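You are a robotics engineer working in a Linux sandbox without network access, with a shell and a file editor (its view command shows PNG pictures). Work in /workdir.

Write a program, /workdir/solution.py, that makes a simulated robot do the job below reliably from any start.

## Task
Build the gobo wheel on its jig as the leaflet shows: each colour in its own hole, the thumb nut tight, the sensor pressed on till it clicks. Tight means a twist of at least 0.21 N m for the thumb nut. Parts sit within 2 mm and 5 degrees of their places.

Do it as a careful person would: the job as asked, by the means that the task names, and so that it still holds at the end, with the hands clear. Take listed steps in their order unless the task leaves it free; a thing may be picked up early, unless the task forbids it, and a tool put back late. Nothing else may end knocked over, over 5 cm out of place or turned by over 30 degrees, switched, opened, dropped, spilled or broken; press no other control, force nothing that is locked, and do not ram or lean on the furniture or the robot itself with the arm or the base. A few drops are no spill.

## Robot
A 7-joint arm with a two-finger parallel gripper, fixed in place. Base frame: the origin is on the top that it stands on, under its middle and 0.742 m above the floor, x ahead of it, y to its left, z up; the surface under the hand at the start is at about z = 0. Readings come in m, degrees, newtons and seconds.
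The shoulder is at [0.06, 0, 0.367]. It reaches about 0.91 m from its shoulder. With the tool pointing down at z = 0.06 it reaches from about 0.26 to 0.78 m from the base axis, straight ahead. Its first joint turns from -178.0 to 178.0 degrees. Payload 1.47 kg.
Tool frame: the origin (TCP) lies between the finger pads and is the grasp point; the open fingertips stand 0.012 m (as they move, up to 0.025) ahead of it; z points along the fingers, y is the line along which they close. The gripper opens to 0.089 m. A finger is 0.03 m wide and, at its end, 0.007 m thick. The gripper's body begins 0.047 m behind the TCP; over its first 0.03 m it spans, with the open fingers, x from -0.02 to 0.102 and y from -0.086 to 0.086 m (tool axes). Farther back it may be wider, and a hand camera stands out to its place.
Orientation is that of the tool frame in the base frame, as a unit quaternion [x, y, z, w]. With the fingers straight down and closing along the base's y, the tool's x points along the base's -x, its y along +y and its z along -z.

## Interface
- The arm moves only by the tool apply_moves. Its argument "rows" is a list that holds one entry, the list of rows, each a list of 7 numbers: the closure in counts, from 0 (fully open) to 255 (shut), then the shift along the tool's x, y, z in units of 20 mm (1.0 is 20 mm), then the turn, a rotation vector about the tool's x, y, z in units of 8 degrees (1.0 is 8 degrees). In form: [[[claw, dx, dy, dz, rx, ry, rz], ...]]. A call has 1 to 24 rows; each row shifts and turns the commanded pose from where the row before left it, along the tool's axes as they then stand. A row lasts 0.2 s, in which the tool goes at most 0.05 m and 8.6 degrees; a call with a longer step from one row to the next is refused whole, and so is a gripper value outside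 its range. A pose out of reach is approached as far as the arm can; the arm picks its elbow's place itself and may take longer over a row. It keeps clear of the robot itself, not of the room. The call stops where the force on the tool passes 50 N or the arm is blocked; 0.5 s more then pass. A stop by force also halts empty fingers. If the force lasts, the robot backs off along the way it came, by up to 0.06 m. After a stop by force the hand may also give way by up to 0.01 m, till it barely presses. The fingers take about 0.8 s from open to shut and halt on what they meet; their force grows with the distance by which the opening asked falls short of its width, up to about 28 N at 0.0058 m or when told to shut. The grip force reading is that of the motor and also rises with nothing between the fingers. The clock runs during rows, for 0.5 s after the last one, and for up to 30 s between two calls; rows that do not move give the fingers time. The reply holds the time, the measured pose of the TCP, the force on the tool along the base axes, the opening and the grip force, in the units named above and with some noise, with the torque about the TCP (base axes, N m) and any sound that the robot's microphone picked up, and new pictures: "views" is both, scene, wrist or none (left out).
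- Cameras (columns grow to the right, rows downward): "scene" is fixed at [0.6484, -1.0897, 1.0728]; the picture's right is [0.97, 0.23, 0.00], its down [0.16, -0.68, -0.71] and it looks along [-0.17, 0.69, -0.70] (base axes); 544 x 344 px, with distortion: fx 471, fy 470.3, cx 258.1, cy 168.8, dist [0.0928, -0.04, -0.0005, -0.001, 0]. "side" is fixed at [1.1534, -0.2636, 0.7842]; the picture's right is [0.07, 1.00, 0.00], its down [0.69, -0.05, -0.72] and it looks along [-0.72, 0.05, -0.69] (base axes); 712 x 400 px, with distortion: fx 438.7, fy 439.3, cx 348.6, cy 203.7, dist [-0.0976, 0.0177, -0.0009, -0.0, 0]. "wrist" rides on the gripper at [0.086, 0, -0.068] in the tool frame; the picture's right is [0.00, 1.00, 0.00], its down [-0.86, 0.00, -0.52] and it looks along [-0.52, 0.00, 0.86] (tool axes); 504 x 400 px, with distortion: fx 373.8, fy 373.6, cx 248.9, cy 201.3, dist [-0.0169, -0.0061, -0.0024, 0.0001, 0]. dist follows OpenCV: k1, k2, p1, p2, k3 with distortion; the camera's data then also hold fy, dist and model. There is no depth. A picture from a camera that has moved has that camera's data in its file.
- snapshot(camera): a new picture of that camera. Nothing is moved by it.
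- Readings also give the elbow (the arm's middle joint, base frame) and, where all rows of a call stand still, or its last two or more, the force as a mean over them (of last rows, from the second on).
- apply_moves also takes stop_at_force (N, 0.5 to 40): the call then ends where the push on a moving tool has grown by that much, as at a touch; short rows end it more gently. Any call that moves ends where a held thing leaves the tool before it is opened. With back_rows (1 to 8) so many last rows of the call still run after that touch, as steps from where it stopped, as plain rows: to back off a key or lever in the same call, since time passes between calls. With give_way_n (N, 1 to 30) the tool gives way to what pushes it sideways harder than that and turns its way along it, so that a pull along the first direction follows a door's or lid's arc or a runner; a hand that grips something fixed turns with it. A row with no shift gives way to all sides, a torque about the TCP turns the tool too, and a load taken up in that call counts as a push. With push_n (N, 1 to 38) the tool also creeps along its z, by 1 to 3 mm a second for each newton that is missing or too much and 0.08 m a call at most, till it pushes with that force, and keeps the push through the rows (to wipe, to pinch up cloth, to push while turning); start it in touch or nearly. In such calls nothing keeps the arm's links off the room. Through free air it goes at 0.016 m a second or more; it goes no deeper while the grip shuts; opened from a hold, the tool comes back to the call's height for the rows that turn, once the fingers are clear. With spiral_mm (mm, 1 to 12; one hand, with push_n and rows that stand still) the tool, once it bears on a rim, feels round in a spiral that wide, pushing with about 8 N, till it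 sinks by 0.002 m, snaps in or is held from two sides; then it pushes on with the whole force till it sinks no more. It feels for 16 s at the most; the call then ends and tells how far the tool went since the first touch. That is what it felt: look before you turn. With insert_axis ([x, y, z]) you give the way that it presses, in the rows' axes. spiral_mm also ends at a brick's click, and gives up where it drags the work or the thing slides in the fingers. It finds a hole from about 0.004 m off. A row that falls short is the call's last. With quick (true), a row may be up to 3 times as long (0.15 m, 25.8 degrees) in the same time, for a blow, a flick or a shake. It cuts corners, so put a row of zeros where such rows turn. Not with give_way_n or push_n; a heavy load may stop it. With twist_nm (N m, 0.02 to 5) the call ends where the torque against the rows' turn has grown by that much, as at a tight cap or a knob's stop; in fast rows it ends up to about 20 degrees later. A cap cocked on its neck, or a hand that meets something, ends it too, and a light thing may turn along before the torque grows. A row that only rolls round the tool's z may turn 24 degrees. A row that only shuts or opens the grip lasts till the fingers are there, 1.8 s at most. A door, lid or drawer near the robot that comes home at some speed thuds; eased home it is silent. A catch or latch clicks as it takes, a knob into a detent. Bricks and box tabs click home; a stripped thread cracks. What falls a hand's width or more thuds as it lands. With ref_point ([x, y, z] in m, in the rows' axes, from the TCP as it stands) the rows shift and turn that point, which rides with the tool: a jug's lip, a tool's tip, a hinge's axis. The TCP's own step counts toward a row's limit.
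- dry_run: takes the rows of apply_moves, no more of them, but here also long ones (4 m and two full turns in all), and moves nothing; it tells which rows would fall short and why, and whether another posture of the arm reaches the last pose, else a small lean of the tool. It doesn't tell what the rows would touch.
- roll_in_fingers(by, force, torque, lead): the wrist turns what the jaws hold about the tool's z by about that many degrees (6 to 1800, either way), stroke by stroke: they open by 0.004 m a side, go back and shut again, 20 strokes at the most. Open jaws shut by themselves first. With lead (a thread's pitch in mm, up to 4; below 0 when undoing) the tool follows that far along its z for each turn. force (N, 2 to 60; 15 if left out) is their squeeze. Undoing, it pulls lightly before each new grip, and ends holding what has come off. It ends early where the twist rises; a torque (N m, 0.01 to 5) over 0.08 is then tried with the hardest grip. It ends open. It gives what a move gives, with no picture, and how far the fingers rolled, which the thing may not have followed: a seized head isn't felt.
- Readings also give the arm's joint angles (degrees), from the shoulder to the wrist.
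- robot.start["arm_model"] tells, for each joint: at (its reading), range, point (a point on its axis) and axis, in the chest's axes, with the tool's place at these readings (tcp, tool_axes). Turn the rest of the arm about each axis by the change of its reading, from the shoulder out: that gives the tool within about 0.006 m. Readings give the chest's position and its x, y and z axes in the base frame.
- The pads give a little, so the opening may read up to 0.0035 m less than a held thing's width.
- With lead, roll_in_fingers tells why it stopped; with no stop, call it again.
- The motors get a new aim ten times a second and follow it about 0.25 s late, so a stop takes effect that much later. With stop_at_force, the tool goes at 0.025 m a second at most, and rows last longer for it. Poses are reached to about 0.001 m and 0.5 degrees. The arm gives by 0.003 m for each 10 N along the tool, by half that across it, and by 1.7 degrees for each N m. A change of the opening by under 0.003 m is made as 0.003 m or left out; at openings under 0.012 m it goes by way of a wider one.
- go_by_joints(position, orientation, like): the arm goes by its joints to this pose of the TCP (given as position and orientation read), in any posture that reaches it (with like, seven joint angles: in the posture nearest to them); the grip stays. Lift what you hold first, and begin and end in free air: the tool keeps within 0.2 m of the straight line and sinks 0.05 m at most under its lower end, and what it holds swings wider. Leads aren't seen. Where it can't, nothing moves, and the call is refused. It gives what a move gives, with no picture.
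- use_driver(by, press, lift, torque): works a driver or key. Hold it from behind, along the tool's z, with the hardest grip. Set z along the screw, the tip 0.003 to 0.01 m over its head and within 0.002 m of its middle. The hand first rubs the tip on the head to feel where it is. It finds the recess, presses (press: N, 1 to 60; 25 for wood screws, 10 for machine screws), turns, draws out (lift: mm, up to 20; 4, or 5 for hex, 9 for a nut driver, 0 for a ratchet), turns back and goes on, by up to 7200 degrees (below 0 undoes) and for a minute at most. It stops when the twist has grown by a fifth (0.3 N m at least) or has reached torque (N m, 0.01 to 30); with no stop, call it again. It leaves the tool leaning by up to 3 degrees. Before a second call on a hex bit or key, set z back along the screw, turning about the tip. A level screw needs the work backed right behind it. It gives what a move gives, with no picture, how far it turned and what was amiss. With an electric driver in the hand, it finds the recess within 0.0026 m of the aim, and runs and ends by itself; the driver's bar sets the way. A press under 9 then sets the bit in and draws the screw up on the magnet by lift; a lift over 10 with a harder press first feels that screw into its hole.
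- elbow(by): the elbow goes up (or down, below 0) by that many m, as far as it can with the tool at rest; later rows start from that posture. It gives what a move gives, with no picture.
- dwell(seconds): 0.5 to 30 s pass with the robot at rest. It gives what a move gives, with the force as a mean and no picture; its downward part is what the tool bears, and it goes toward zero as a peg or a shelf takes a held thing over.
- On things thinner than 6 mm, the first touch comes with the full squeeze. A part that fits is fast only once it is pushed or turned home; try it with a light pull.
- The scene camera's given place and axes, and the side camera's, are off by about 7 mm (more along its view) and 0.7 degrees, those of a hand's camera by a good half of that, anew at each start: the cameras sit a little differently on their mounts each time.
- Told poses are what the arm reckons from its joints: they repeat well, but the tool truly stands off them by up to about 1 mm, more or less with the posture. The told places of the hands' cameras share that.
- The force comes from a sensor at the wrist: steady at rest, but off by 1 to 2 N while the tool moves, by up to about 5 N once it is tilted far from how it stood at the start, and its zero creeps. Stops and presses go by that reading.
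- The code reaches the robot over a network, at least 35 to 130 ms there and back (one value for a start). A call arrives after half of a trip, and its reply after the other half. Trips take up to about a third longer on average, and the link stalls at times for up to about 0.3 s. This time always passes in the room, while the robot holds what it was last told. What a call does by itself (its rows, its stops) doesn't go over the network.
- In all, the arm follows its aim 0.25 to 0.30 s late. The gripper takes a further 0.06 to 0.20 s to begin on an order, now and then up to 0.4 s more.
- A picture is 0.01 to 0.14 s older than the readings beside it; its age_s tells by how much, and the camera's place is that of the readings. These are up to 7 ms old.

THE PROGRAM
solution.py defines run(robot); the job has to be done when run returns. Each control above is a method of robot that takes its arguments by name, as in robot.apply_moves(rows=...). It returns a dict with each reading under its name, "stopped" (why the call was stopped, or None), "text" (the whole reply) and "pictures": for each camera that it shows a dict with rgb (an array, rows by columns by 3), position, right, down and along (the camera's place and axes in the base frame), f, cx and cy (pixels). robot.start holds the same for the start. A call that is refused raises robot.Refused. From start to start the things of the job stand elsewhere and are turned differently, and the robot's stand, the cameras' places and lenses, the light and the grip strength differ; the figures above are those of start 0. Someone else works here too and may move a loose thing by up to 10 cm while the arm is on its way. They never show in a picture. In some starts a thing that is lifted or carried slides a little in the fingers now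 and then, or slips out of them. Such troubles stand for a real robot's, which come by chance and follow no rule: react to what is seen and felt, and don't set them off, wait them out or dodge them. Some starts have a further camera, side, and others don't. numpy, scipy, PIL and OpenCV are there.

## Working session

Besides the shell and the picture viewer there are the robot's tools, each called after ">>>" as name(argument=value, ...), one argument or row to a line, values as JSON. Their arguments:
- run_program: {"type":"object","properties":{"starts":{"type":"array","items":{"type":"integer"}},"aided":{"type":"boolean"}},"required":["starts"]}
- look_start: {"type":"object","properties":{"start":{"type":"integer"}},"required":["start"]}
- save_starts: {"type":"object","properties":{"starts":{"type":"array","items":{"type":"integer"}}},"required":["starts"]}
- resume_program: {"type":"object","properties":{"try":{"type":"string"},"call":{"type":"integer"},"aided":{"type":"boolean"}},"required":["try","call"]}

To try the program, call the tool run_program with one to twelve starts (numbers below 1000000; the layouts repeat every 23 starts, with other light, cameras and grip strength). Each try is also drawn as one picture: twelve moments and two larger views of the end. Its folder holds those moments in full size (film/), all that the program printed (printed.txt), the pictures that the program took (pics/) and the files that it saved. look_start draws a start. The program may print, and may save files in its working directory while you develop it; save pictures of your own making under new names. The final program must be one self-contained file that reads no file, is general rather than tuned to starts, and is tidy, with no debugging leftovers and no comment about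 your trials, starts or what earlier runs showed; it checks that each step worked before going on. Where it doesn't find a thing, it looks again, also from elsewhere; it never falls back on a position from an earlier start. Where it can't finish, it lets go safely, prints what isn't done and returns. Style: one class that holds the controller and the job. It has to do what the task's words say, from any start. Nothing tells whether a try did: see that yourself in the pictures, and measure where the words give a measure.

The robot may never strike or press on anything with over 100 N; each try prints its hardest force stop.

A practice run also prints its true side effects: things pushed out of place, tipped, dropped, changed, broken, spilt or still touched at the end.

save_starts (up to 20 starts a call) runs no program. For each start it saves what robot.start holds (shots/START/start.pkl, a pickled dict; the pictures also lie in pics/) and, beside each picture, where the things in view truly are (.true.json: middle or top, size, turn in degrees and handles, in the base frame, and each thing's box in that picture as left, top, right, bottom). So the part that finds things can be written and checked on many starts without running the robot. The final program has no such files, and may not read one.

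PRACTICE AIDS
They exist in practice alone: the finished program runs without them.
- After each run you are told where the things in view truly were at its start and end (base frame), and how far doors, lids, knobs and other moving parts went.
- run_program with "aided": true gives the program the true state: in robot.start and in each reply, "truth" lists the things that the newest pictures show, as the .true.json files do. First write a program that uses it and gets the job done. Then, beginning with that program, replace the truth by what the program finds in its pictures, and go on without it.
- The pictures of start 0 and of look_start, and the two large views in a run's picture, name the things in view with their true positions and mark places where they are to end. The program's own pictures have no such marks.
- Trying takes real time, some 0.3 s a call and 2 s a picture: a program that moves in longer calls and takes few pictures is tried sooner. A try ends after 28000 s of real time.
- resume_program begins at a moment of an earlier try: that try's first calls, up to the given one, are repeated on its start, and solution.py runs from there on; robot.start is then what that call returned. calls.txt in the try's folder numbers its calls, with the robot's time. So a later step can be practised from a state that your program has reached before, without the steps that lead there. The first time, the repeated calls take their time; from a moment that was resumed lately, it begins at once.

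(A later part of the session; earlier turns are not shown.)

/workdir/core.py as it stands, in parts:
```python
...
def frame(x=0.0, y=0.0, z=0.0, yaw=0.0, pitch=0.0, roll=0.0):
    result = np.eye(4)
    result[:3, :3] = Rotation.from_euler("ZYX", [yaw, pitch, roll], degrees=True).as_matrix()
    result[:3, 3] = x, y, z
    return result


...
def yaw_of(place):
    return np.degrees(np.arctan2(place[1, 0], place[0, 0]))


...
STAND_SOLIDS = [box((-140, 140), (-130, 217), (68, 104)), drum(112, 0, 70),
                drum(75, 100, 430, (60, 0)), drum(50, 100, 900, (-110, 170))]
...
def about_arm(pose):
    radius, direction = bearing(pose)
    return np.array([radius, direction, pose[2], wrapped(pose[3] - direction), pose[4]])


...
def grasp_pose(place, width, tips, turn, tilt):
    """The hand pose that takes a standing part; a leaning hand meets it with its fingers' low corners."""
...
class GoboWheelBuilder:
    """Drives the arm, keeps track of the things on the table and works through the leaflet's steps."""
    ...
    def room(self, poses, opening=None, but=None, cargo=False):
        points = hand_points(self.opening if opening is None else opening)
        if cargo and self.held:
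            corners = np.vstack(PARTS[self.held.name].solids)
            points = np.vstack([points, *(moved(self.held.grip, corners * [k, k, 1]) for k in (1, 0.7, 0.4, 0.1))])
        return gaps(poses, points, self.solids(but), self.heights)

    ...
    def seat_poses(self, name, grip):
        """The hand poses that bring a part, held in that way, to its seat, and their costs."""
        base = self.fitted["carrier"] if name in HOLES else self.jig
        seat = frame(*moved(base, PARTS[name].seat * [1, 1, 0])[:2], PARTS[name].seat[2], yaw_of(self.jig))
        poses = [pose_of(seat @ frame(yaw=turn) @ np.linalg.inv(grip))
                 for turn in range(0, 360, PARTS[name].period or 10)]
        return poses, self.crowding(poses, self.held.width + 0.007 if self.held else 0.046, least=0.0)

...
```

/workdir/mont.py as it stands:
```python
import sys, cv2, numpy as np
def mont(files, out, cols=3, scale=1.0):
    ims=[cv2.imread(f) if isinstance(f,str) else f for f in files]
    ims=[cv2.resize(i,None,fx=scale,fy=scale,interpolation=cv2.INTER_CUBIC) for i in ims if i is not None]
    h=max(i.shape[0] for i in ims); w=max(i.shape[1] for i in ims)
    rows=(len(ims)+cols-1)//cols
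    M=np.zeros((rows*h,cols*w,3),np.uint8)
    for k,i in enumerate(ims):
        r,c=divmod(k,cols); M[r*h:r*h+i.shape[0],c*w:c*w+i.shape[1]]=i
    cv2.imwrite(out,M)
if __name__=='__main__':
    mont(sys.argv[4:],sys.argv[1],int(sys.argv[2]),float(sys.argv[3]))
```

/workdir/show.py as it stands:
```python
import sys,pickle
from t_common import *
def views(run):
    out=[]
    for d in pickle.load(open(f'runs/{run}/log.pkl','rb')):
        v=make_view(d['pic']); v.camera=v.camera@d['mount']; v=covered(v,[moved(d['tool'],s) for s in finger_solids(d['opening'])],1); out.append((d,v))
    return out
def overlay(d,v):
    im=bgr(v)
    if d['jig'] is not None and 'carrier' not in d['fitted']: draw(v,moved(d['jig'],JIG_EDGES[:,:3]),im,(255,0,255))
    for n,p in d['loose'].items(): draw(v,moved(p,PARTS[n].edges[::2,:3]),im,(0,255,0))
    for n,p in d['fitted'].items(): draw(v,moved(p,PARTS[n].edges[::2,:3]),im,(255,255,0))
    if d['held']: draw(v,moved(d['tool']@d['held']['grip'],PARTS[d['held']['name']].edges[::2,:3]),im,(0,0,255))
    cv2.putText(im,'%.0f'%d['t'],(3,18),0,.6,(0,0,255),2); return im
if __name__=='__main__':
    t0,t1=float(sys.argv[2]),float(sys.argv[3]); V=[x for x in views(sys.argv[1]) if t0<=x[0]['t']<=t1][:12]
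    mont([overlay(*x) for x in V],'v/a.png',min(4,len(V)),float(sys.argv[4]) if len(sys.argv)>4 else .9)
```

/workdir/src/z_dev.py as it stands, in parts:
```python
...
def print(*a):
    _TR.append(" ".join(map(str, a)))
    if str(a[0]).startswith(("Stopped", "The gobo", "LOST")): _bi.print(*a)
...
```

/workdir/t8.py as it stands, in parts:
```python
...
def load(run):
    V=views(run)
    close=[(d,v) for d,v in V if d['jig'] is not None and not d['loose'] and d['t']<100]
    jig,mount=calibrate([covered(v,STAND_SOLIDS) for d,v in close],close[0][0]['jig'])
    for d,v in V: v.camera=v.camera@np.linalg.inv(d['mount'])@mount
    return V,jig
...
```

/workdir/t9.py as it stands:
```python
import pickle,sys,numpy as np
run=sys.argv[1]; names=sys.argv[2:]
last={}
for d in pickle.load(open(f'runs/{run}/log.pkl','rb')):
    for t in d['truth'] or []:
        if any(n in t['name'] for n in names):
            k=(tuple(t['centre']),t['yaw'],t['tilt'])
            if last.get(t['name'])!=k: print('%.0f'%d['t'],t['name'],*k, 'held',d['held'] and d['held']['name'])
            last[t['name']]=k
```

```bash
cd /workdir && cat > state.py <<'E'
from show import *
class Fake:
    start=dict(opening=.089,orientation=[0,1,0,0],position=[.4,0,.3],stopped=None)
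def state(run,t):
    L=pickle.load(open(f'runs/{run}/log.pkl','rb')); d=min(L,key=lambda d:abs(d['t']-t))
    b=GoboWheelBuilder(Fake())
    for k in ('jig','leaflet','loose','fitted','white','mount','tool','opening'): setattr(b,k,d[k])
    b.aim=b.tool; b.held=d['held'] and SimpleNamespace(**d['held'])
    if 'heights' in L[-1]: b.heights,b.bare=L[-1]['heights'],L[-1]['bare']
    return b,d
def f(x): return "<%.1f %.1f %.1f y%.1f>" % (*(x[:3, 3] * 1000), yaw_of(x))
E
python3 - <<'E'
from state import *
b,d=state('013_start4',399)
print(f(b.jig),f(b.leaflet),{n:f(p) for n,p in b.fitted.items()})
b.loose.pop('yellow',None)
b.held=SimpleNamespace(name='yellow',width=.032,grip=np.linalg.inv(b.tool)@frame(.6,-.3396,0))
poses,c=b.seat_poses('yellow',b.held.grip)
gap,unk,reach=b.room(poses,.039)
for p,g,r in list(zip(poses,gap,reach))[::2]: print(p,about_arm(p)[3],g.argmin(),g.min()*1000,r)
print(len(STAND_SOLIDS))
E
grep -n "FIT\|follow_carrier" runs/013_start4/trace.txt | cut -c1-160
```

```text
<372.1 -18.2 0.0 y-43.0> <609.0 288.0 0.0 y-46.0> {'carrier': '<371.8 -17.6 58.0 y-43.8>', 'orange': '<346.6 31.0 56.0 y0.0>', 'green': '<385.9 35.1 56.0 y0.0>', 'white': '<419.2 12.0 56.0 y0.0>', 'red': '<426.8 -24.2 56.0 y0.0>', 'pink': '<375.8 -73.8 56.0 y0.0>', 'blue': '<340.0 -63.9 56.0 y0.0>'}
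[  0.318  -0.034   0.089 -73.001   0.221] -65.55169393667296 2 -8.246481089323327 True
[  0.319  -0.034   0.089 -53.001   0.221] -45.596597232018496 2 -8.310095300280901 True
[  0.319  -0.033   0.089 -33.001   0.221] -25.64899921803334 2 -8.386811194597971 True
[  0.319  -0.033   0.089 -13.001   0.221] -5.702623769372735 2 -8.467508354244174 True
[ 0.319 -0.033  0.089  6.999  0.221] 14.248948249842101 2 -8.542550211284889 True
[ 0.318 -0.033  0.089 26.999  0.221] 34.21152739819547 2 -8.602900738383074 True
[ 0.318 -0.033  0.089 46.999  0.221] 54.189629086522956 2 -8.64120696690604 True
[ 0.318 -0.033  0.089 66.999  0.221] 74.18592819485787 2 -8.652720492465155 True
[ 0.318 -0.033  0.089 86.999  0.221] 94.20092088084618 2 -8.63593052274092 True
[  0.318  -0.033   0.089 106.999   0.221] 114.23284148226838 2 -8.592803509205964 True
[  0.317  -0.033   0.089 126.999   0.221] 134.2778553789343 2 -8.528573316714805 True
[  0.317  -0.033   0.089 146.999   0.221] 154.3305140918651 2 -8.451094540673138 True
[  0.317  -0.033   0.089 166.999   0.221] 174.38442136897584 2 -8.36984455604109 False
[   0.317   -0.034    0.089 -173.001    0.221] -165.56697421830268 23 -8.295235971066905 False
[   0.318   -0.034    0.089 -153.001    0.221] -145.52956578240563 2 -8.234792065791725 True
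[   0.318   -0.034    0.089 -133.001    0.221] -125.50786292232863 2 -8.197219520957061 True
[   0.318   -0.034    0.089 -113.001    0.221] -105.50444906392029 23 -8.801872198496707 True
[  0.318  -0.034   0.089 -93.001   0.221] -85.51968606107495 2 -8.20353493449097 True
4
33:   FIT carrier <0.1 0.1 0.0 y0.4 t0.0> free <0.1 0.3 0.5 y0.7 t0.3> shows 0.73 0.72
45: 139.0 follow_carrier view -> None <-0.4 0.6 58.0 y0.5 t0.0> cpu0.0
49: 144.8 follow_carrier view -> None <0.2 0.1 58.0 y-0.2 t0.0> cpu0.0
50:   FIT orange <0.2 -0.9 0.0 y43.0 t0.0> free <0.9 -0.9 0.9 y43.0 t0.2> shows 0.86 0.87
62: 166.1 follow_carrier view -> None <0.3 -0.5 58.0 y-0.4 t0.0> cpu0.0
66: 171.7 follow_carrier view -> None <0.2 -0.7 58.0 y-2.6 t0.0> cpu0.0
67:   FIT green <-0.5 -0.7 0.0 y43.0 t0.0> free <-0.5 -0.6 0.0 y43.0 t0.5> shows 0.82 0.85
90: 215.5 follow_carrier view -> None <-0.0 -0.9 58.0 y-2.6 t0.0> cpu0.0
94: 221.2 follow_carrier view -> None <0.3 -0.3 58.0 y-4.5 t0.0> cpu0.0
95:   FIT white <-0.4 0.3 0.0 y43.0 t0.0> free <-0.6 0.5 -0.1 y43.0 t0.9> shows 0.84 0.88
107: 240.8 follow_carrier view -> None <-0.6 -0.2 58.0 y-4.2 t0.0> cpu0.0
111: 246.5 follow_carrier view -> None <-0.6 -0.3 58.0 y-4.1 t0.0> cpu0.0
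112:   FIT red <-0.6 0.3 0.0 y43.0 t0.0> free <-0.3 0.3 0.3 y43.0 t0.8> shows 0.84 0.86
124: 264.3 follow_carrier view -> None <-0.2 0.2 58.0 y-3.9 t0.0> cpu0.0
128: 270.1 follow_carrier view -> None <-0.1 0.1 58.0 y-2.5 t0.0> cpu0.0
129:   FIT pink <-0.4 -0.4 0.0 y43.0 t0.0> free <-0.1 -0.7 0.6 y43.0 t0.3> shows 0.84 0.89
141: 289.3 follow_carrier view -> None <-0.8 -0.0 58.0 y-2.5 t0.0> cpu0.0
145: 294.9 follow_carrier view -> None <-0.5 0.2 58.0 y-0.8 t0.0> cpu0.0
146:   FIT blue <-0.6 -0.3 0.0 y43.0 t0.0> free <0.0 0.0 0.6 y43.0 t1.2> shows 0.85 0.87
```

```bash
cd /workdir && for s in 3 5 6; do echo "=== $s"; tail -22 runs/013_start$s/trace.txt | cut -c1-190; done
```

```text
=== 3
   FIT yellow <0.5 0.4 0.0 y131.6 t0.0> free <-0.2 0.8 0.8 y131.6 t0.7> shows 0.81 0.89
 436.0 sits_right yellow <377.7 95.3 55.8 y138.6 t0.2> -> True  cpu0.1
 443.9 travel (234.1 114.8 126.2 y290.0 t42.0 tw-103) (261.6 39.4 37.0 y290.0 t42.0 tw-81) -> True q[-26, -25, 96, 162, -6, 46, 139] cpu0.6
 444.8 find_parts [view] -> {'purple'}  cpu1.2
 451.7 travel (257.0 54.2 68.1 y290.0 t32.0 tw-85) (263.5 36.2 37.6 y290.0 t32.0 tw-80) -> True q[-81, -14, 120, 169, -52, 23, 160] cpu0.0
 452.5 find_parts [view] -> {'purple'}  cpu1.2
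 456.8 feel (263.4 36.6 37.6 y290.0 t32.0 tw-80) -> False (262.8 36.7 37.6 y-69.8 t32.1 tw-80) F[1.2, -0.4, -1.0] o48.0 cpu0.0
 458.9 note_grip purple 0.0320 <264.7 33.0 0.0 y0.0 t0.0> -> True {name=purple width=0.0320 grip=<-16.8 -0.3 34.4 y-72.7 t32.1> seen=<-16.6 -0.1 33.9 y-73.2 t32.7>} o32.0 cpu0.1
 460.8 take_up purple -> {pose=(263.5 36.2 37.6 y290.0 t32.0 tw-80) width=0.0320 opening=0.0480 direct=False cost=22.1862}  cpu6.2
 461.8 travel (317.2 237.1 68.1 y42.7 t32.1 tw0) (317.2 237.1 38.1 y42.7 t32.1 tw0) -> False q[-92, -6, 124, 170, -65, 30, 164] cpu0.7
 461.8 travel (337.1 237.2 68.1 y40.6 t32.1 tw0) (337.1 237.2 38.1 y40.6 t32.1 tw0) -> False q[-92, -6, 124, 170, -65, 30, 164] cpu0.7
 461.8 travel (357.0 237.3 68.1 y38.7 t32.1 tw0) (357.0 237.3 38.1 y38.7 t32.1 tw0) -> False q[-92, -6, 124, 170, -65, 30, 164] cpu0.7
 461.8 travel (297.4 256.9 68.1 y47.3 t32.1 tw0) (297.4 256.9 38.1 y47.3 t32.1 tw0) -> False q[-92, -6, 124, 170, -65, 30, 164] cpu0.8
 461.8 travel (317.3 257.0 68.1 y45.0 t32.1 tw0) (317.3 257.0 38.1 y45.0 t32.1 tw0) -> False q[-92, -6, 124, 170, -65, 30, 164] cpu0.7
 461.8 travel (337.2 257.1 68.1 y42.9 t32.1 tw0) (337.2 257.1 38.1 y42.9 t32.1 tw0) -> False q[-92, -6, 124, 170, -65, 30, 164] cpu0.7
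 461.8 travel (357.1 257.2 68.1 y40.9 t32.1 tw0) (357.1 257.2 38.1 y40.9 t32.1 tw0) -> False q[-92, -6, 124, 170, -65, 30, 164] cpu0.8
 461.8 travel (277.7 276.7 68.1 y51.8 t32.1 tw0) (277.7 276.7 38.1 y51.8 t32.1 tw0) -> False q[-92, -6, 124, 170, -65, 30, 164] cpu0.8
 461.8 travel (297.5 276.8 68.1 y49.4 t32.1 tw0) (297.5 276.8 38.1 y49.4 t32.1 tw0) -> False q[-92, -6, 124, 170, -65, 30, 164] cpu0.8
 461.8 travel (317.4 276.9 68.1 y47.1 t32.1 tw0) (317.4 276.9 38.1 y47.1 t32.1 tw0) -> False q[-92, -6, 124, 170, -65, 30, 164] cpu0.8
 461.8 travel (456.1 -119.0 68.1 y-16.7 t32.1 tw0) (456.1 -119.0 38.1 y-16.7 t32.1 tw0) -> False q[-92, -6, 124, 170, -65, 30, 164] cpu0.8
 461.8 travel (337.3 277.0 68.1 y45.0 t32.1 tw0) (337.3 277.0 38.1 y45.0 t32.1 tw0) -> False q[-92, -6, 124, 170, -65, 30, 164] cpu0.8
Stopped: it found no way there; nothing moved. Not done: purple, disc, collar, nut, sensor.
=== 5
 392.3 find_parts [view] -> set()  cpu1.2
 399.7 travel (300.8 -161.8 280.1 y-47.0 t-15.0 tw-13) (300.8 -161.8 280.1 y-47.0 t-15.0 tw-13) -> True q[8, -27, -41, 143, -13, 73, 25] cpu0.1
 400.5 find_parts [view] -> {'white', 'yellow', 'nut', 'purple'}  cpu1.6
 400.5 search white -> None  cpu1.9
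 400.5 take_up white -> None  cpu6.8
 405.1 travel (250.5 -61.0 139.3 y340.0 t-32.0 tw-2) (190.7 -39.3 37.6 y340.0 t-32.0 tw-3) -> True q[23, -2, -42, 155, -1, 58, 2] cpu0.0
 405.9 find_parts [view] -> {'white', 'purple'}  cpu0.9
 410.3 travel (207.6 -46.2 68.1 y340.0 t-32.0 tw-3) (189.7 -39.7 37.6 y340.0 t-32.0 tw-3) -> True q[22, 12, -36, 163, 15, 41, -10] cpu0.0
 411.2 find_parts [view] -> set()  cpu1.3
 418.7 travel (301.2 -161.6 280.1 y-46.9 t-15.0 tw-13) (301.2 -161.6 280.1 y-46.9 t-15.0 tw-13) -> True q[12, -28, -44, 143, -15, 73, 27] cpu0.1
 419.5 find_parts [view] -> {'white', 'yellow', 'nut', 'purple'}  cpu1.6
 419.5 search white -> None  cpu1.9
 419.5 take_up white -> None  cpu5.9
 424.0 travel (250.4 -61.1 139.3 y340.0 t-32.0 tw-2) (190.7 -39.3 37.6 y340.0 t-32.0 tw-3) -> True q[28, -2, -48, 155, -1, 59, 2] cpu0.0
 424.8 find_parts [view] -> {'white', 'purple'}  cpu1.2
 430.9 travel (207.2 -46.2 68.1 y340.0 t-32.0 tw-3) (189.3 -39.7 37.6 y340.0 t-32.0 tw-3) -> True q[27, 13, -40, 163, 17, 41, -11] cpu0.0
 431.7 find_parts [view] -> set()  cpu0.9
 439.5 travel (300.7 -161.7 280.1 y-47.0 t-15.0 tw-13) (300.7 -161.7 280.1 y-47.0 t-15.0 tw-13) -> True q[16, -30, -48, 142, -17, 74, 29] cpu0.1
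 440.4 find_parts [view] -> {'white', 'yellow', 'nut', 'purple'}  cpu1.6
 440.4 search white -> None  cpu1.8
 440.4 take_up white -> None  cpu5.9
Stopped: white could not be gripped. Not done: white, red, pink, blue, yellow, purple, disc, collar, nut, sensor.
=== 6
 255.5 find_parts [view] -> {'carrier'}  cpu1.6
 260.3 travel (79.7 449.8 68.7 y87.6 t-12.0 tw0) (79.4 442.3 33.5 y87.6 t-12.0 tw0) -> True q[58, 36, 30, 119, -25, 44, 18] cpu0.0
 261.2 find_parts [view] -> {'carrier'}  cpu1.4
 265.8 feel (79.1 442.2 33.5 y88.1 t-12.0 tw1) -> False (79.3 442.8 33.1 y88.0 t-12.1 tw1) F[-0.1, 0.2, -0.3] o54.4 cpu0.0
 268.5 note_grip carrier 0.0386 <79.1 441.4 0.0 y8.1 t0.0> -> True {name=carrier width=0.0386 grip=<5.4 -0.2 32.6 y79.9 t12.1> seen=<5.4 -0.1 31.8 y80.5 t12.2>} o39.4 cpu0.1
 270.1 take_up carrier -> {pose=(79.4 442.3 33.5 y87.6 t-12.0 tw0) width=0.0386 opening=0.0546 direct=False cost=12.4000}  cpu4.7
 271.2 travel (80.2 441.5 63.0 y87.4 t-12.1 tw0) (80.2 441.5 33.0 y87.4 t-12.1 tw0) -> True q[58, 36, 29, 121, -26, 42, 18] cpu0.0
 273.9 feel (80.2 441.5 21.0 y87.4 t-12.1 tw0) 4 -> True (79.8 442.0 32.8 y87.6 t-11.9 tw0) F[0.2, 0.5, -0.7] o39.4 foot-58.2 cpu0.0
 276.4 let_go -> <79.6 440.6 -0.2 y7.9 t0.2>  cpu0.0
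 276.4 set_aside -> True  cpu0.1
 278.6 travel (80.5 466.3 150.9 y87.9 t-12.0 tw0) (79.6 441.3 33.5 y87.9 t-12.0 tw0) -> True q[55, 27, 35, 116, -18, 55, 13] cpu0.0
 279.5 find_parts [view] -> {'carrier'}  cpu1.7
 284.2 travel (80.6 449.3 68.7 y87.1 t-12.0 tw-0) (80.2 441.8 33.5 y87.1 t-12.0 tw-0) -> True q[58, 36, 30, 120, -25, 44, 18] cpu0.0
 285.1 find_parts [view] -> {'carrier'}  cpu2.3
 290.6 feel (80.4 441.4 33.5 y87.3 t-12.0 tw-0) -> False (80.1 441.5 33.5 y87.1 t-12.0 tw-0) F[0.1, 0.3, -0.3] o55.1 cpu0.0
 293.3 note_grip carrier 0.0386 <80.3 440.6 0.0 y7.3 t0.0> -> True {name=carrier width=0.0386 grip=<5.5 0.9 33.0 y80.3 t12.0> seen=<5.6 0.7 32.6 y80.4 t11.7>} o39.4 cpu0.2
 295.1 take_up carrier -> {pose=(80.2 441.8 33.5 y87.1 t-12.0 tw-0) width=0.0386 opening=0.0546 direct=False cost=12.4000}  cpu5.4
 296.2 travel (79.2 441.5 63.4 y87.4 t-12.0 tw-0) (79.2 441.5 33.4 y87.4 t-12.0 tw-0) -> True q[58, 35, 29, 121, -26, 43, 18] cpu0.0
 298.8 feel (79.2 441.5 21.4 y87.4 t-12.0 tw-0) 4 -> True (78.8 441.8 33.4 y87.6 t-12.1 tw0) F[0.1, 0.1, 0.4] o39.4 foot-58.0 cpu0.0
 301.4 let_go -> <79.5 440.3 0.0 y7.4 t0.2>  cpu0.0
 301.4 set_aside -> True  cpu0.1
Stopped: carrier could not be gripped. Not done: carrier, orange, green, white, red, pink, blue, yellow, purple, disc, collar, nut, sensor.
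```

```bash
cd /workdir && python3 show.py 013_start5 399 412 0.8 && cp v/a.png v/b.png && python3 mont.py v/b.png 1 1 v/b.png start0/pics/000_scene.png; grep -n -A45 "take_up nut" runs/013_start7/trace.txt | cut -c1-330 | head -60
```

```text
274: 545.9 take_up nut -> {pose=(718.0 391.2 32.8 y30.0 t22.0 tw-1) width=0.0292 opening=0.0452 direct=False cost=14.4001}  cpu2.3
275- 547.8 travel (559.0 378.4 62.1 y37.2 t21.9 tw0) (559.0 378.4 32.1 y37.2 t21.9 tw0) -> True q[38, 45, 0, 109, 1, 4, -1] cpu0.0
276- 550.4 feel (559.0 378.4 20.1 y37.2 t21.9 tw0) 4 -> True (559.2 378.2 31.8 y37.6 t21.8 tw0) F[-0.4, -0.9, 0.7] o30.0 foot-97.3 cpu0.0
277- 552.9 let_go -> <560.2 379.6 -0.3 y7.6 t0.3>  cpu0.0
278- 552.9 set_aside -> True  cpu0.1
279- 554.3 travel (560.2 379.6 149.0 y37.6 t0.0 tw0) (560.2 379.6 29.0 y37.6 t0.0 tw0) -> True q[37, 42, 0, 87, 0, 51, 0] cpu0.0
280- 555.1 find_parts [view] -> {'sensor', 'nut'}  cpu0.9
281- 558.9 travel (560.6 379.7 65.0 y40.0 t0.0 tw3) (560.6 379.7 29.0 y40.0 t0.0 tw3) -> True q[36, 52, 1, 85, 0, 44, -3] cpu0.0
282- 559.7 find_parts [view] -> {'sensor', 'nut'}  cpu0.7
283- 563.4 feel (560.4 379.5 29.0 y40.0 t0.0 tw3) -> False (560.4 379.5 29.6 y40.0 t0.1 tw3) F[0.3, 0.1, -0.1] o45.1 cpu0.0
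284- 565.9 note_grip nut 0.0292 <560.4 379.5 0.0 y0.0 t0.0> -> True {name=nut width=0.0292 grip=<-0.1 -0.7 29.3 y40.0 t0.2> seen=<0.3 -0.7 28.9 y40.0 t0.4>} o29.7 cpu0.1
285: 567.6 take_up nut -> {pose=(560.6 379.7 29.0 y40.0 t0.0 tw3) width=0.0292 opening=0.0452 direct=True cost=0.0010}  cpu2.1
286- 570.7 travel (359.1 232.1 145.3 y14.2 t0.1 tw-24) (359.1 232.1 126.3 y14.2 t0.1 tw-24) -> True q[40, 4, -2, 148, 0, 28, 24] cpu0.2
287-   GRIP [0.61 0.82] [-5.3231 -4.4472 -5.2862] 7.381030154356703
288- 571.5 check_grip view -> True {name=nut width=0.0292 grip=<-7.1 -0.7 34.5 y40.3 t7.5> seen=<-6.7 -0.7 34.2 y40.3 t7.5>} o29.7 cpu0.1
289- 574.2 feel (361.4 233.1 138.2 y14.3 t7.4 tw-23) 4 -> True (362.0 233.4 139.5 y14.1 t7.4 tw-24) F[0.0, 0.0, -0.3] o29.7 foot7.4 cpu0.0
290- 574.2 lower_onto_seat nut -> True  cpu0.4
291-   STOPPED the grip shut on nothing 594.9
292-nut time_s: 594.9
293-position: [0.3623, 0.2341, 0.1377]
294-orientation: [0.794, 0.605, 0.061, 0.023]
295-contact_force: [-0.1, -0.2, -0.2]
296-mean force: [-0.1, -0.09, -0.15]
297-moment: [0.01, 0.0, -0.03]
298-opening: 0.0
299-gripper_force: 22.4
300-joint angles: [32.9, 3.4, 4.7, 153.0, -10.2, 17.0, -27.4]
301-elbow: [0.1159, 0.0409, 0.656]
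302-chest position: [-0.0, 0.0, 0.367]
303-chest axes: [[1.0, 0.0, 0.0], [0.0, 1.0, 0.0], [0.0, 0.0, 1.0]]
304-fingers rolled: 120.0
305-strokes: 2
306-stopped: the grip shut on nothing 0.1377
307-   FIT nut <1.6 5.3 0.0 y5.8 t0.0> free <1.9 5.9 1.9 y5.8 t2.7> shows 0.24 0.23
308- 597.1 sits_right nut <358.9 232.6 0.0 y-5.8 t0.0> -> True  cpu0.1
309- 599.4 travel (590.8 298.2 152.2 y23.9 t0.0 tw-5) (590.8 298.2 32.2 y23.9 t0.0 tw-5) -> True q[32, 39, -4, 92, 3, 50, 4] cpu0.0
310- 600.2 find_parts [view] -> {'sensor'}  cpu0.4
311- 603.3 travel (590.9 298.8 68.2 y25.1 t0.0 tw-4) (590.9 298.8 32.2 y25.1 t0.0 tw-4) -> True q[31, 48, -2, 92, 3, 40, 3] cpu0.0
312- 604.1 find_parts [view] -> {'sensor'}  cpu0.3
313- 604.1 take_up sensor -> None  cpu1.2
314- 605.8 travel (590.6 298.4 152.2 y24.6 t0.0 tw-5) (590.6 298.4 32.2 y24.6 t0.0 tw-5) -> True q[31, 38, -3, 93, 2, 49, 3] cpu0.0
315- 606.8 find_parts [view] -> {'sensor'}  cpu0.4
316- 609.4 travel (590.7 298.8 68.2 y24.1 t0.0 tw-5) (590.7 298.8 32.2 y24.1 t0.0 tw-5) -> True q[31, 48, -2, 92, 3, 41, 4] cpu0.0
317- 610.2 find_parts [view] -> {'sensor'}  cpu0.4
318- 610.2 take_up sensor -> None  cpu1.2
319- 612.1 travel (590.4 298.8 152.2 y24.1 t0.0 tw-5) (590.4 298.8 32.2 y24.1 t0.0 tw-5) -> True q[33, 38, -4, 93, 3, 49, 3] cpu0.0
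320- 612.9 find_parts [view] -> {'sensor'}  cpu0.4
321- 615.8 travel (590.7 299.0 68.2 y25.4 t0.0 tw-4) (590.7 299.0 32.2 y25.4 t0.0 tw-4) -> True q[32, 48, -3, 92, 4, 41, 2] cpu0.0
322- 616.5 find_parts [view] -> set()  cpu0.3
323- 621.7 travel (596.7 299.0 326.9 y-0.6 t15.0 tw-30) (596.7 299.0 326.9 y-0.6 t15.0 tw-30) -> True q[42, 19, -12, 97, -5, 52, 34] cpu0.0
324- 622.5 find_parts [view] -> {'sensor'}  cpu0.2
325- 622.5 search sensor -> None  cpu0.4
326- 622.5 take_up sensor -> None  cpu1.5
327- 625.4 travel (591.0 298.4 152.2 y24.6 t0.0 tw-5) (591.0 298.4 32.2 y24.6 t0.0 tw-5) -> True q[34, 38, -5, 92, 4, 49, 2] cpu0.0
328- 627.0 find_parts [view] -> {'sensor'}  cpu0.3
329- 630.1 travel (591.0 298.6 68.2 y24.5 t0.0 tw-5) (591.0 298.6 32.2 y24.5 t0.0 tw-5) -> True q[33, 48, -4, 92, 4, 41, 2] cpu0.0
330- 630.9 find_parts [view] -> {'sensor'}  cpu0.5
```

View /workdir/v/b.png

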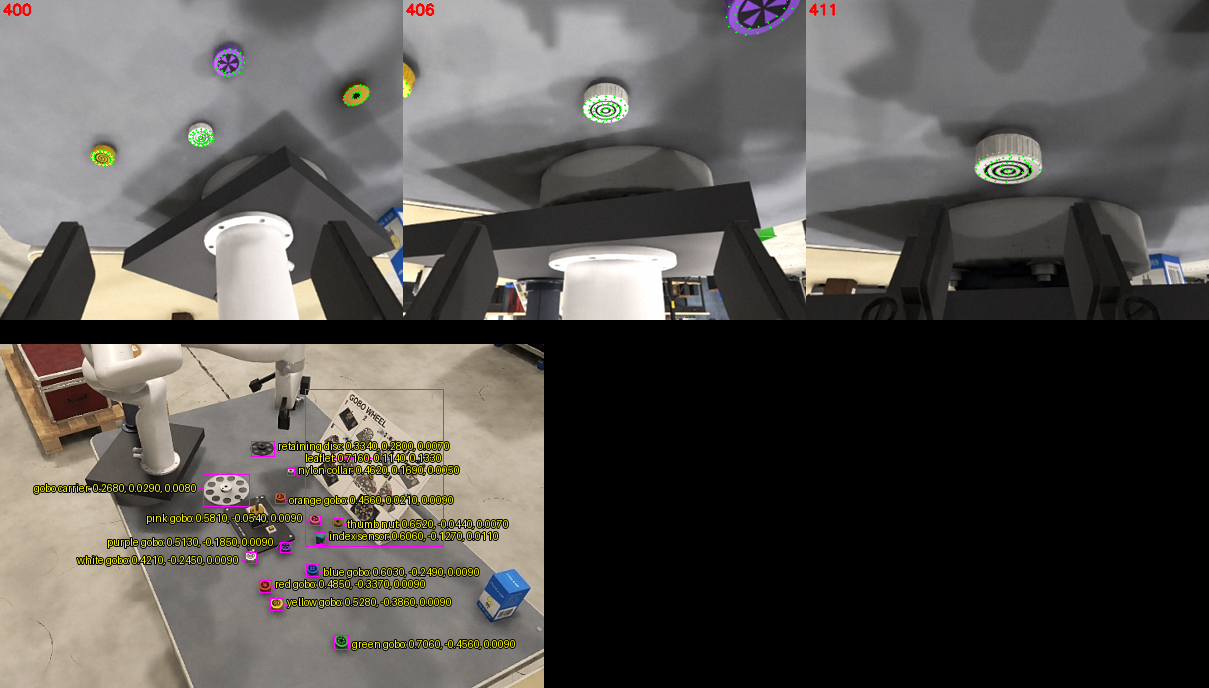

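```bash
cd /workdir && python3 - <<'E'
from state import *
for run,t,n in (('013_start1',359,'red'),('013_start6',279,'carrier')):
    b,d=state(run,t)
    poses=[grasp_pose(b.loose[n],.032,.0085,turn,0) for turn in range(0,360,45)]
    gap,unk,reach=b.room(poses,.048,n)
    for p,g,r in list(zip(poses,gap,reach)): print(p,round(about_arm(p)[3]),g.argmin(),round(g.min()*1000,1),r)
E
tail -8 runs/013_start3/calls.txt; grep -n " 4[45][0-9]\.\| 46[01]\." runs/013_start3/calls.txt | head -20; python3 - <<'E'
import pickle
st=pickle.load(open('/workdir/shots/0/start.pkl','rb'))
print(st['arm_model'])
E
```

```text
[ 0.14   0.361  0.033 -2.409  0.   ] -80 24 10.2 True
[ 0.14   0.361  0.033 42.591  0.   ] -35 24 10.2 True
[ 0.14   0.361  0.033 87.591  0.   ] 10 24 10.2 True
[  0.14    0.361   0.033 132.591   0.   ] 55 24 10.2 True
[  0.14    0.361   0.033 177.591   0.   ] 100 24 10.2 True
[  0.14    0.361   0.033 222.591   0.   ] 145 24 10.2 True
[  0.14    0.361   0.033 267.591   0.   ] -170 24 10.2 False
[  0.14    0.361   0.033 312.591   0.   ] -125 24 10.2 True
[0.08  0.441 0.033 7.871 0.   ] -80 3 7.6 True
[ 0.08   0.441  0.033 52.871  0.   ] -35 3 7.6 True
[ 0.08   0.441  0.033 97.871  0.   ] 10 3 7.6 True
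[  0.08    0.441   0.033 142.871   0.   ] 55 3 7.6 True
[  0.08    0.441   0.033 187.871   0.   ] 100 3 7.6 True
[  0.08    0.441   0.033 232.871   0.   ] 145 3 7.6 True
[  0.08    0.441   0.033 277.871   0.   ] -170 3 7.6 False
[  0.08    0.441   0.033 322.871   0.   ] -125 3 7.6 True
298 454.6 s apply_moves
299 456.8 s apply_moves
300 458.0 s apply_moves
301 458.9 s apply_moves
302 460.8 s apply_moves
303 461.8 s elbow
304 473.8 s apply_moves
305 476.4 s apply_moves
291:291 443.9 s apply_moves
292:292 444.8 s apply_moves
293:293 448.5 s apply_moves
294:294 449.7 s elbow
295:295 449.9 s dry_run
296:296 451.7 s apply_moves
297:297 452.5 s apply_moves
298:298 454.6 s apply_moves
299:299 456.8 s apply_moves
300:300 458.0 s apply_moves
301:301 458.9 s apply_moves
302:302 460.8 s apply_moves
303:303 461.8 s elbow
{'at': [86.38, -41.19, -67.48, 128.38, -39.17, 74.4, -142.28], 'range': [[-175.0, 175.0], [-116.0, 118.0], [-175.0, 175.0], [-3.0, 181.0], [-175.0, 175.0], [-95.0, 178.0], [-175.0, 175.0]], 'point': [[0.06, 0.0, 0.0], [0.06, 0.0, 0.0], [0.0478, -0.1926, 0.2205], [0.0972, -0.1805, 0.2338], [0.4011, -0.0081, 0.1993], [0.4011, -0.0081, 0.1993], [0.4613, 0.0383, 0.1023]], 'axis': [[0.0, 0.0, 1.0], [-0.998, 0.0631, 0.0], [-0.0416, -0.6572, 0.7526], [-0.3384, 0.718, 0.6083], [0.7628, 0.5878, -0.2695], [-0.6104, 0.7921, -0.0001], [-0.0005, -0.0004, -1.0]], 'slides': [False, False, False, False, False, False, False], 'tcp': [0.4612, 0.0382, -0.0475], 'tool_axes': [[-1.0, 0.0018, 0.0005], [0.0018, 1.0, -0.0004], [-0.0005, -0.0004, -1.0]]}
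```

```bash
cd /workdir && grep -h "FIT carrier" runs/013_start*/trace.txt; grep -h "FIT \(disc\|collar\|nut\|sensor\)\|^press\|HEARD" runs/013_start*/trace.txt; grep -h "GRIP" runs/013_start*/trace.txt | awk '{print $NF, $0}' | sort -n | tail -8; grep -c "sank" runs/013_start*/trace.txt; for s in 0 1 2 3 4 5 7; do grep "follow_carrier" runs/013_start$s/trace.txt | sed 's/.* y\(-*[0-9.]*\) t.*/\1/' | tr '\n' ' '; echo; done; grep -h "^fingers rolled\|^nut time\|^stopped" runs/013_start2/trace.txt
```

```text
   FIT carrier <0.7 -0.3 0.0 y0.2 t0.0> free <0.7 -0.2 0.8 y0.5 t0.3> shows 0.83 0.84
   FIT carrier <-0.4 -0.0 0.0 y-0.2 t0.0> free <-0.5 -0.0 0.6 y0.1 t0.3> shows 0.75 0.74
   FIT carrier <-0.2 -0.1 0.0 y0.2 t0.0> free <-0.1 0.1 0.8 y0.7 t0.1> shows 0.81 0.81
   FIT carrier <0.5 0.4 0.0 y-0.2 t0.0> free <0.1 0.4 1.0 y0.1 t0.2> shows 0.71 0.69
   FIT carrier <0.1 0.1 0.0 y0.4 t0.0> free <0.1 0.3 0.5 y0.7 t0.3> shows 0.73 0.72
   FIT carrier <-0.4 0.3 0.0 y0.2 t0.0> free <-0.4 0.2 1.2 y-0.4 t0.3> shows 0.74 0.75
   FIT carrier <0.8 1.5 0.0 y-0.1 t0.0> free <0.9 1.2 0.8 y-0.1 t0.3> shows 0.80 0.83
   FIT disc <-0.4 0.5 0.0 y-59.7 t0.0> free <0.4 0.4 1.1 y-59.9 t0.3> shows 0.61 0.57
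   FIT collar <-0.3 -0.3 0.0 y50.0 t0.0> free <0.5 0.2 1.9 y50.0 t2.1> shows 0.61 0.56
   FIT nut <-0.2 -0.6 0.0 y50.0 t0.0> free <0.8 0.8 2.1 y50.0 t1.0> shows 0.71 0.80
   HEARD thud 678.6
   HEARD thud 169.8
   FIT disc <0.8 0.2 0.0 y-0.5 t0.0> free <1.2 0.3 1.0 y-0.8 t0.4> shows 0.56 0.59
   FIT collar <-0.3 0.1 0.0 y40.9 t0.0> free <1.2 0.7 2.6 y40.9 t2.2> shows 0.60 0.61
   FIT nut <-0.5 -0.5 0.0 y40.9 t0.0> free <0.5 0.1 1.7 y40.9 t1.4> shows 0.82 0.93
   FIT sensor <-0.1 -1.1 0.0 y1.6 t0.0> free <-0.7 0.8 3.5 y0.1 t2.2> shows 0.74 0.84
press 15 [-5.5, 1.8, 15.8] None 0.1096
   HEARD snap 796.9
press 25 [-8.0, 2.7, 22.9] snap 0.1087
   FIT disc <-0.2 0.0 0.0 y-62.1 t0.0> free <0.0 -0.0 1.3 y-62.0 t1.2> shows 0.48 0.51
   FIT collar <-0.5 -0.6 0.0 y5.8 t0.0> free <0.5 0.6 2.8 y5.8 t1.9> shows 0.64 0.62
   FIT nut <1.6 5.3 0.0 y5.8 t0.0> free <1.9 5.9 1.9 y5.8 t2.7> shows 0.24 0.23
0.6753242339706218    GRIP [0.61 0.61] [0.0133 0.0064 0.2139] 0.6753242339706218
0.8684366076892833    GRIP [0.54 0.52] [ 0.0252 -0.3437 -0.0327] 0.8684366076892833
0.9539497736261296    GRIP [0.85 0.85] [-0.8833 -0.3043  0.1009] 0.9539497736261296
0.9709371937742619    GRIP [0.49 0.54] [-0.38    0.0063 -0.6988] 0.9709371937742619
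1.6393491775844653    GRIP [0.49 0.46] [0.1436 0.3806 0.01  ] 1.6393491775844653
1.8918977511779114    GRIP [0.48 0.53] [-0.4592 -0.4231 -0.1856] 1.8918977511779114
7.381030154356703    GRIP [0.61 0.82] [-5.3231 -4.4472 -5.2862] 7.381030154356703
31.020014727911327    GRIP [0.75 0.93] [ -0.0824  -0.7063 -14.2923] 31.020014727911327
runs/013_start0/trace.txt:1
runs/013_start1/trace.txt:0
runs/013_start2/trace.txt:2
runs/013_start3/trace.txt:0
runs/013_start4/trace.txt:0
runs/013_start5/trace.txt:0
runs/013_start6/trace.txt:0
runs/013_start7/trace.txt:0
0.1 -0.3 -0.8 -2.4 -2.2 -2.9 -2.6 -2.7 -3.1 -2.3 -2.2 -1.5 -1.4 -0.6 1.4 2.7 
0.2 -0.0 -0.0 1.4 1.5 2.8 
0.2 -0.5 -0.9 -2.5 -2.6 -4.4 -3.9 -4.5 -4.3 -3.4 -3.5 -2.7 -2.6 -1.9 -1.5 -2.6 
0.0 -0.6 -0.5 -0.1 -0.1 1.2 0.8 2.1 2.2 3.2 3.6 3.2 3.2 2.0 
0.5 -0.2 -0.4 -2.6 -2.6 -4.5 -4.2 -4.1 -3.9 -2.5 -2.5 -0.8 
-0.5 -2.4 -1.7 -0.5 
-0.6 -2.8 -2.9 -4.7 -4.6 -5.5 -5.6 -4.8 -6.0 -4.7 -4.7 -3.6 -3.5 -3.3 -2.6 -3.2 
nut time_s: 615.8
fingers rolled: 720.0
nut time_s: 666.4
fingers rolled: 720.0
nut time_s: 725.1
fingers rolled: 700.0
stopped: the twist at the wrist rose to the torque asked for 0.1269
```

```bash
cd /workdir && python3 show.py 013_start0 668 705 0.8; tail -12 runs/013_start0/trace.txt | cut -c1-200; python3 t9.py 013_start0 sensor
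```

```text
   STOPPED stopped in row 15: the held thing left the tool; the commanded pose is now the measured one 678.6
LOST sensor 678.6 [ 0.4938 -0.1638  0.1304] stopped in row 15: the held thing left the tool; the commanded pose is now the measured one
 685.9 travel (497.6 -168.4 326.9 y-50.7 t15.0 tw-30) (497.6 -168.4 326.9 y-50.7 t15.0 tw-30) -> True q[13, -10, -30, 130, -18, 48, 44] cpu0.0
 686.7 find_parts [view] -> {'sensor'}  cpu0.3
 686.7 search sensor -> None  cpu0.5
 690.2 travel (506.9 -183.4 157.8 y14.3 t0.0 tw37) (506.9 -183.4 37.8 y14.3 t0.0 tw37) -> True q[6, 20, -28, 125, 15, 39, -47] cpu0.0
 691.1 find_parts [view] -> set()  cpu0.4
 696.6 travel (510.6 -188.1 326.9 y-52.3 t15.0 tw-30) (510.6 -188.1 326.9 y-52.3 t15.0 tw-30) -> True q[12, -6, -31, 127, -16, 46, 43] cpu0.0
 697.4 find_parts [view] -> {'sensor'}  cpu0.3
 697.4 search sensor -> None  cpu0.4
 697.4 take_up sensor -> None  cpu1.5
Stopped: there is no room to take sensor. Not done: sensor.
12 index sensor (0.606, -0.127, 0.011) 77.0 0 held None
673 index sensor (0.606, -0.128, 0.011) 76.0 0 held None
687 index sensor (0.499, -0.184, 0.013) 8.0 90 held None
```

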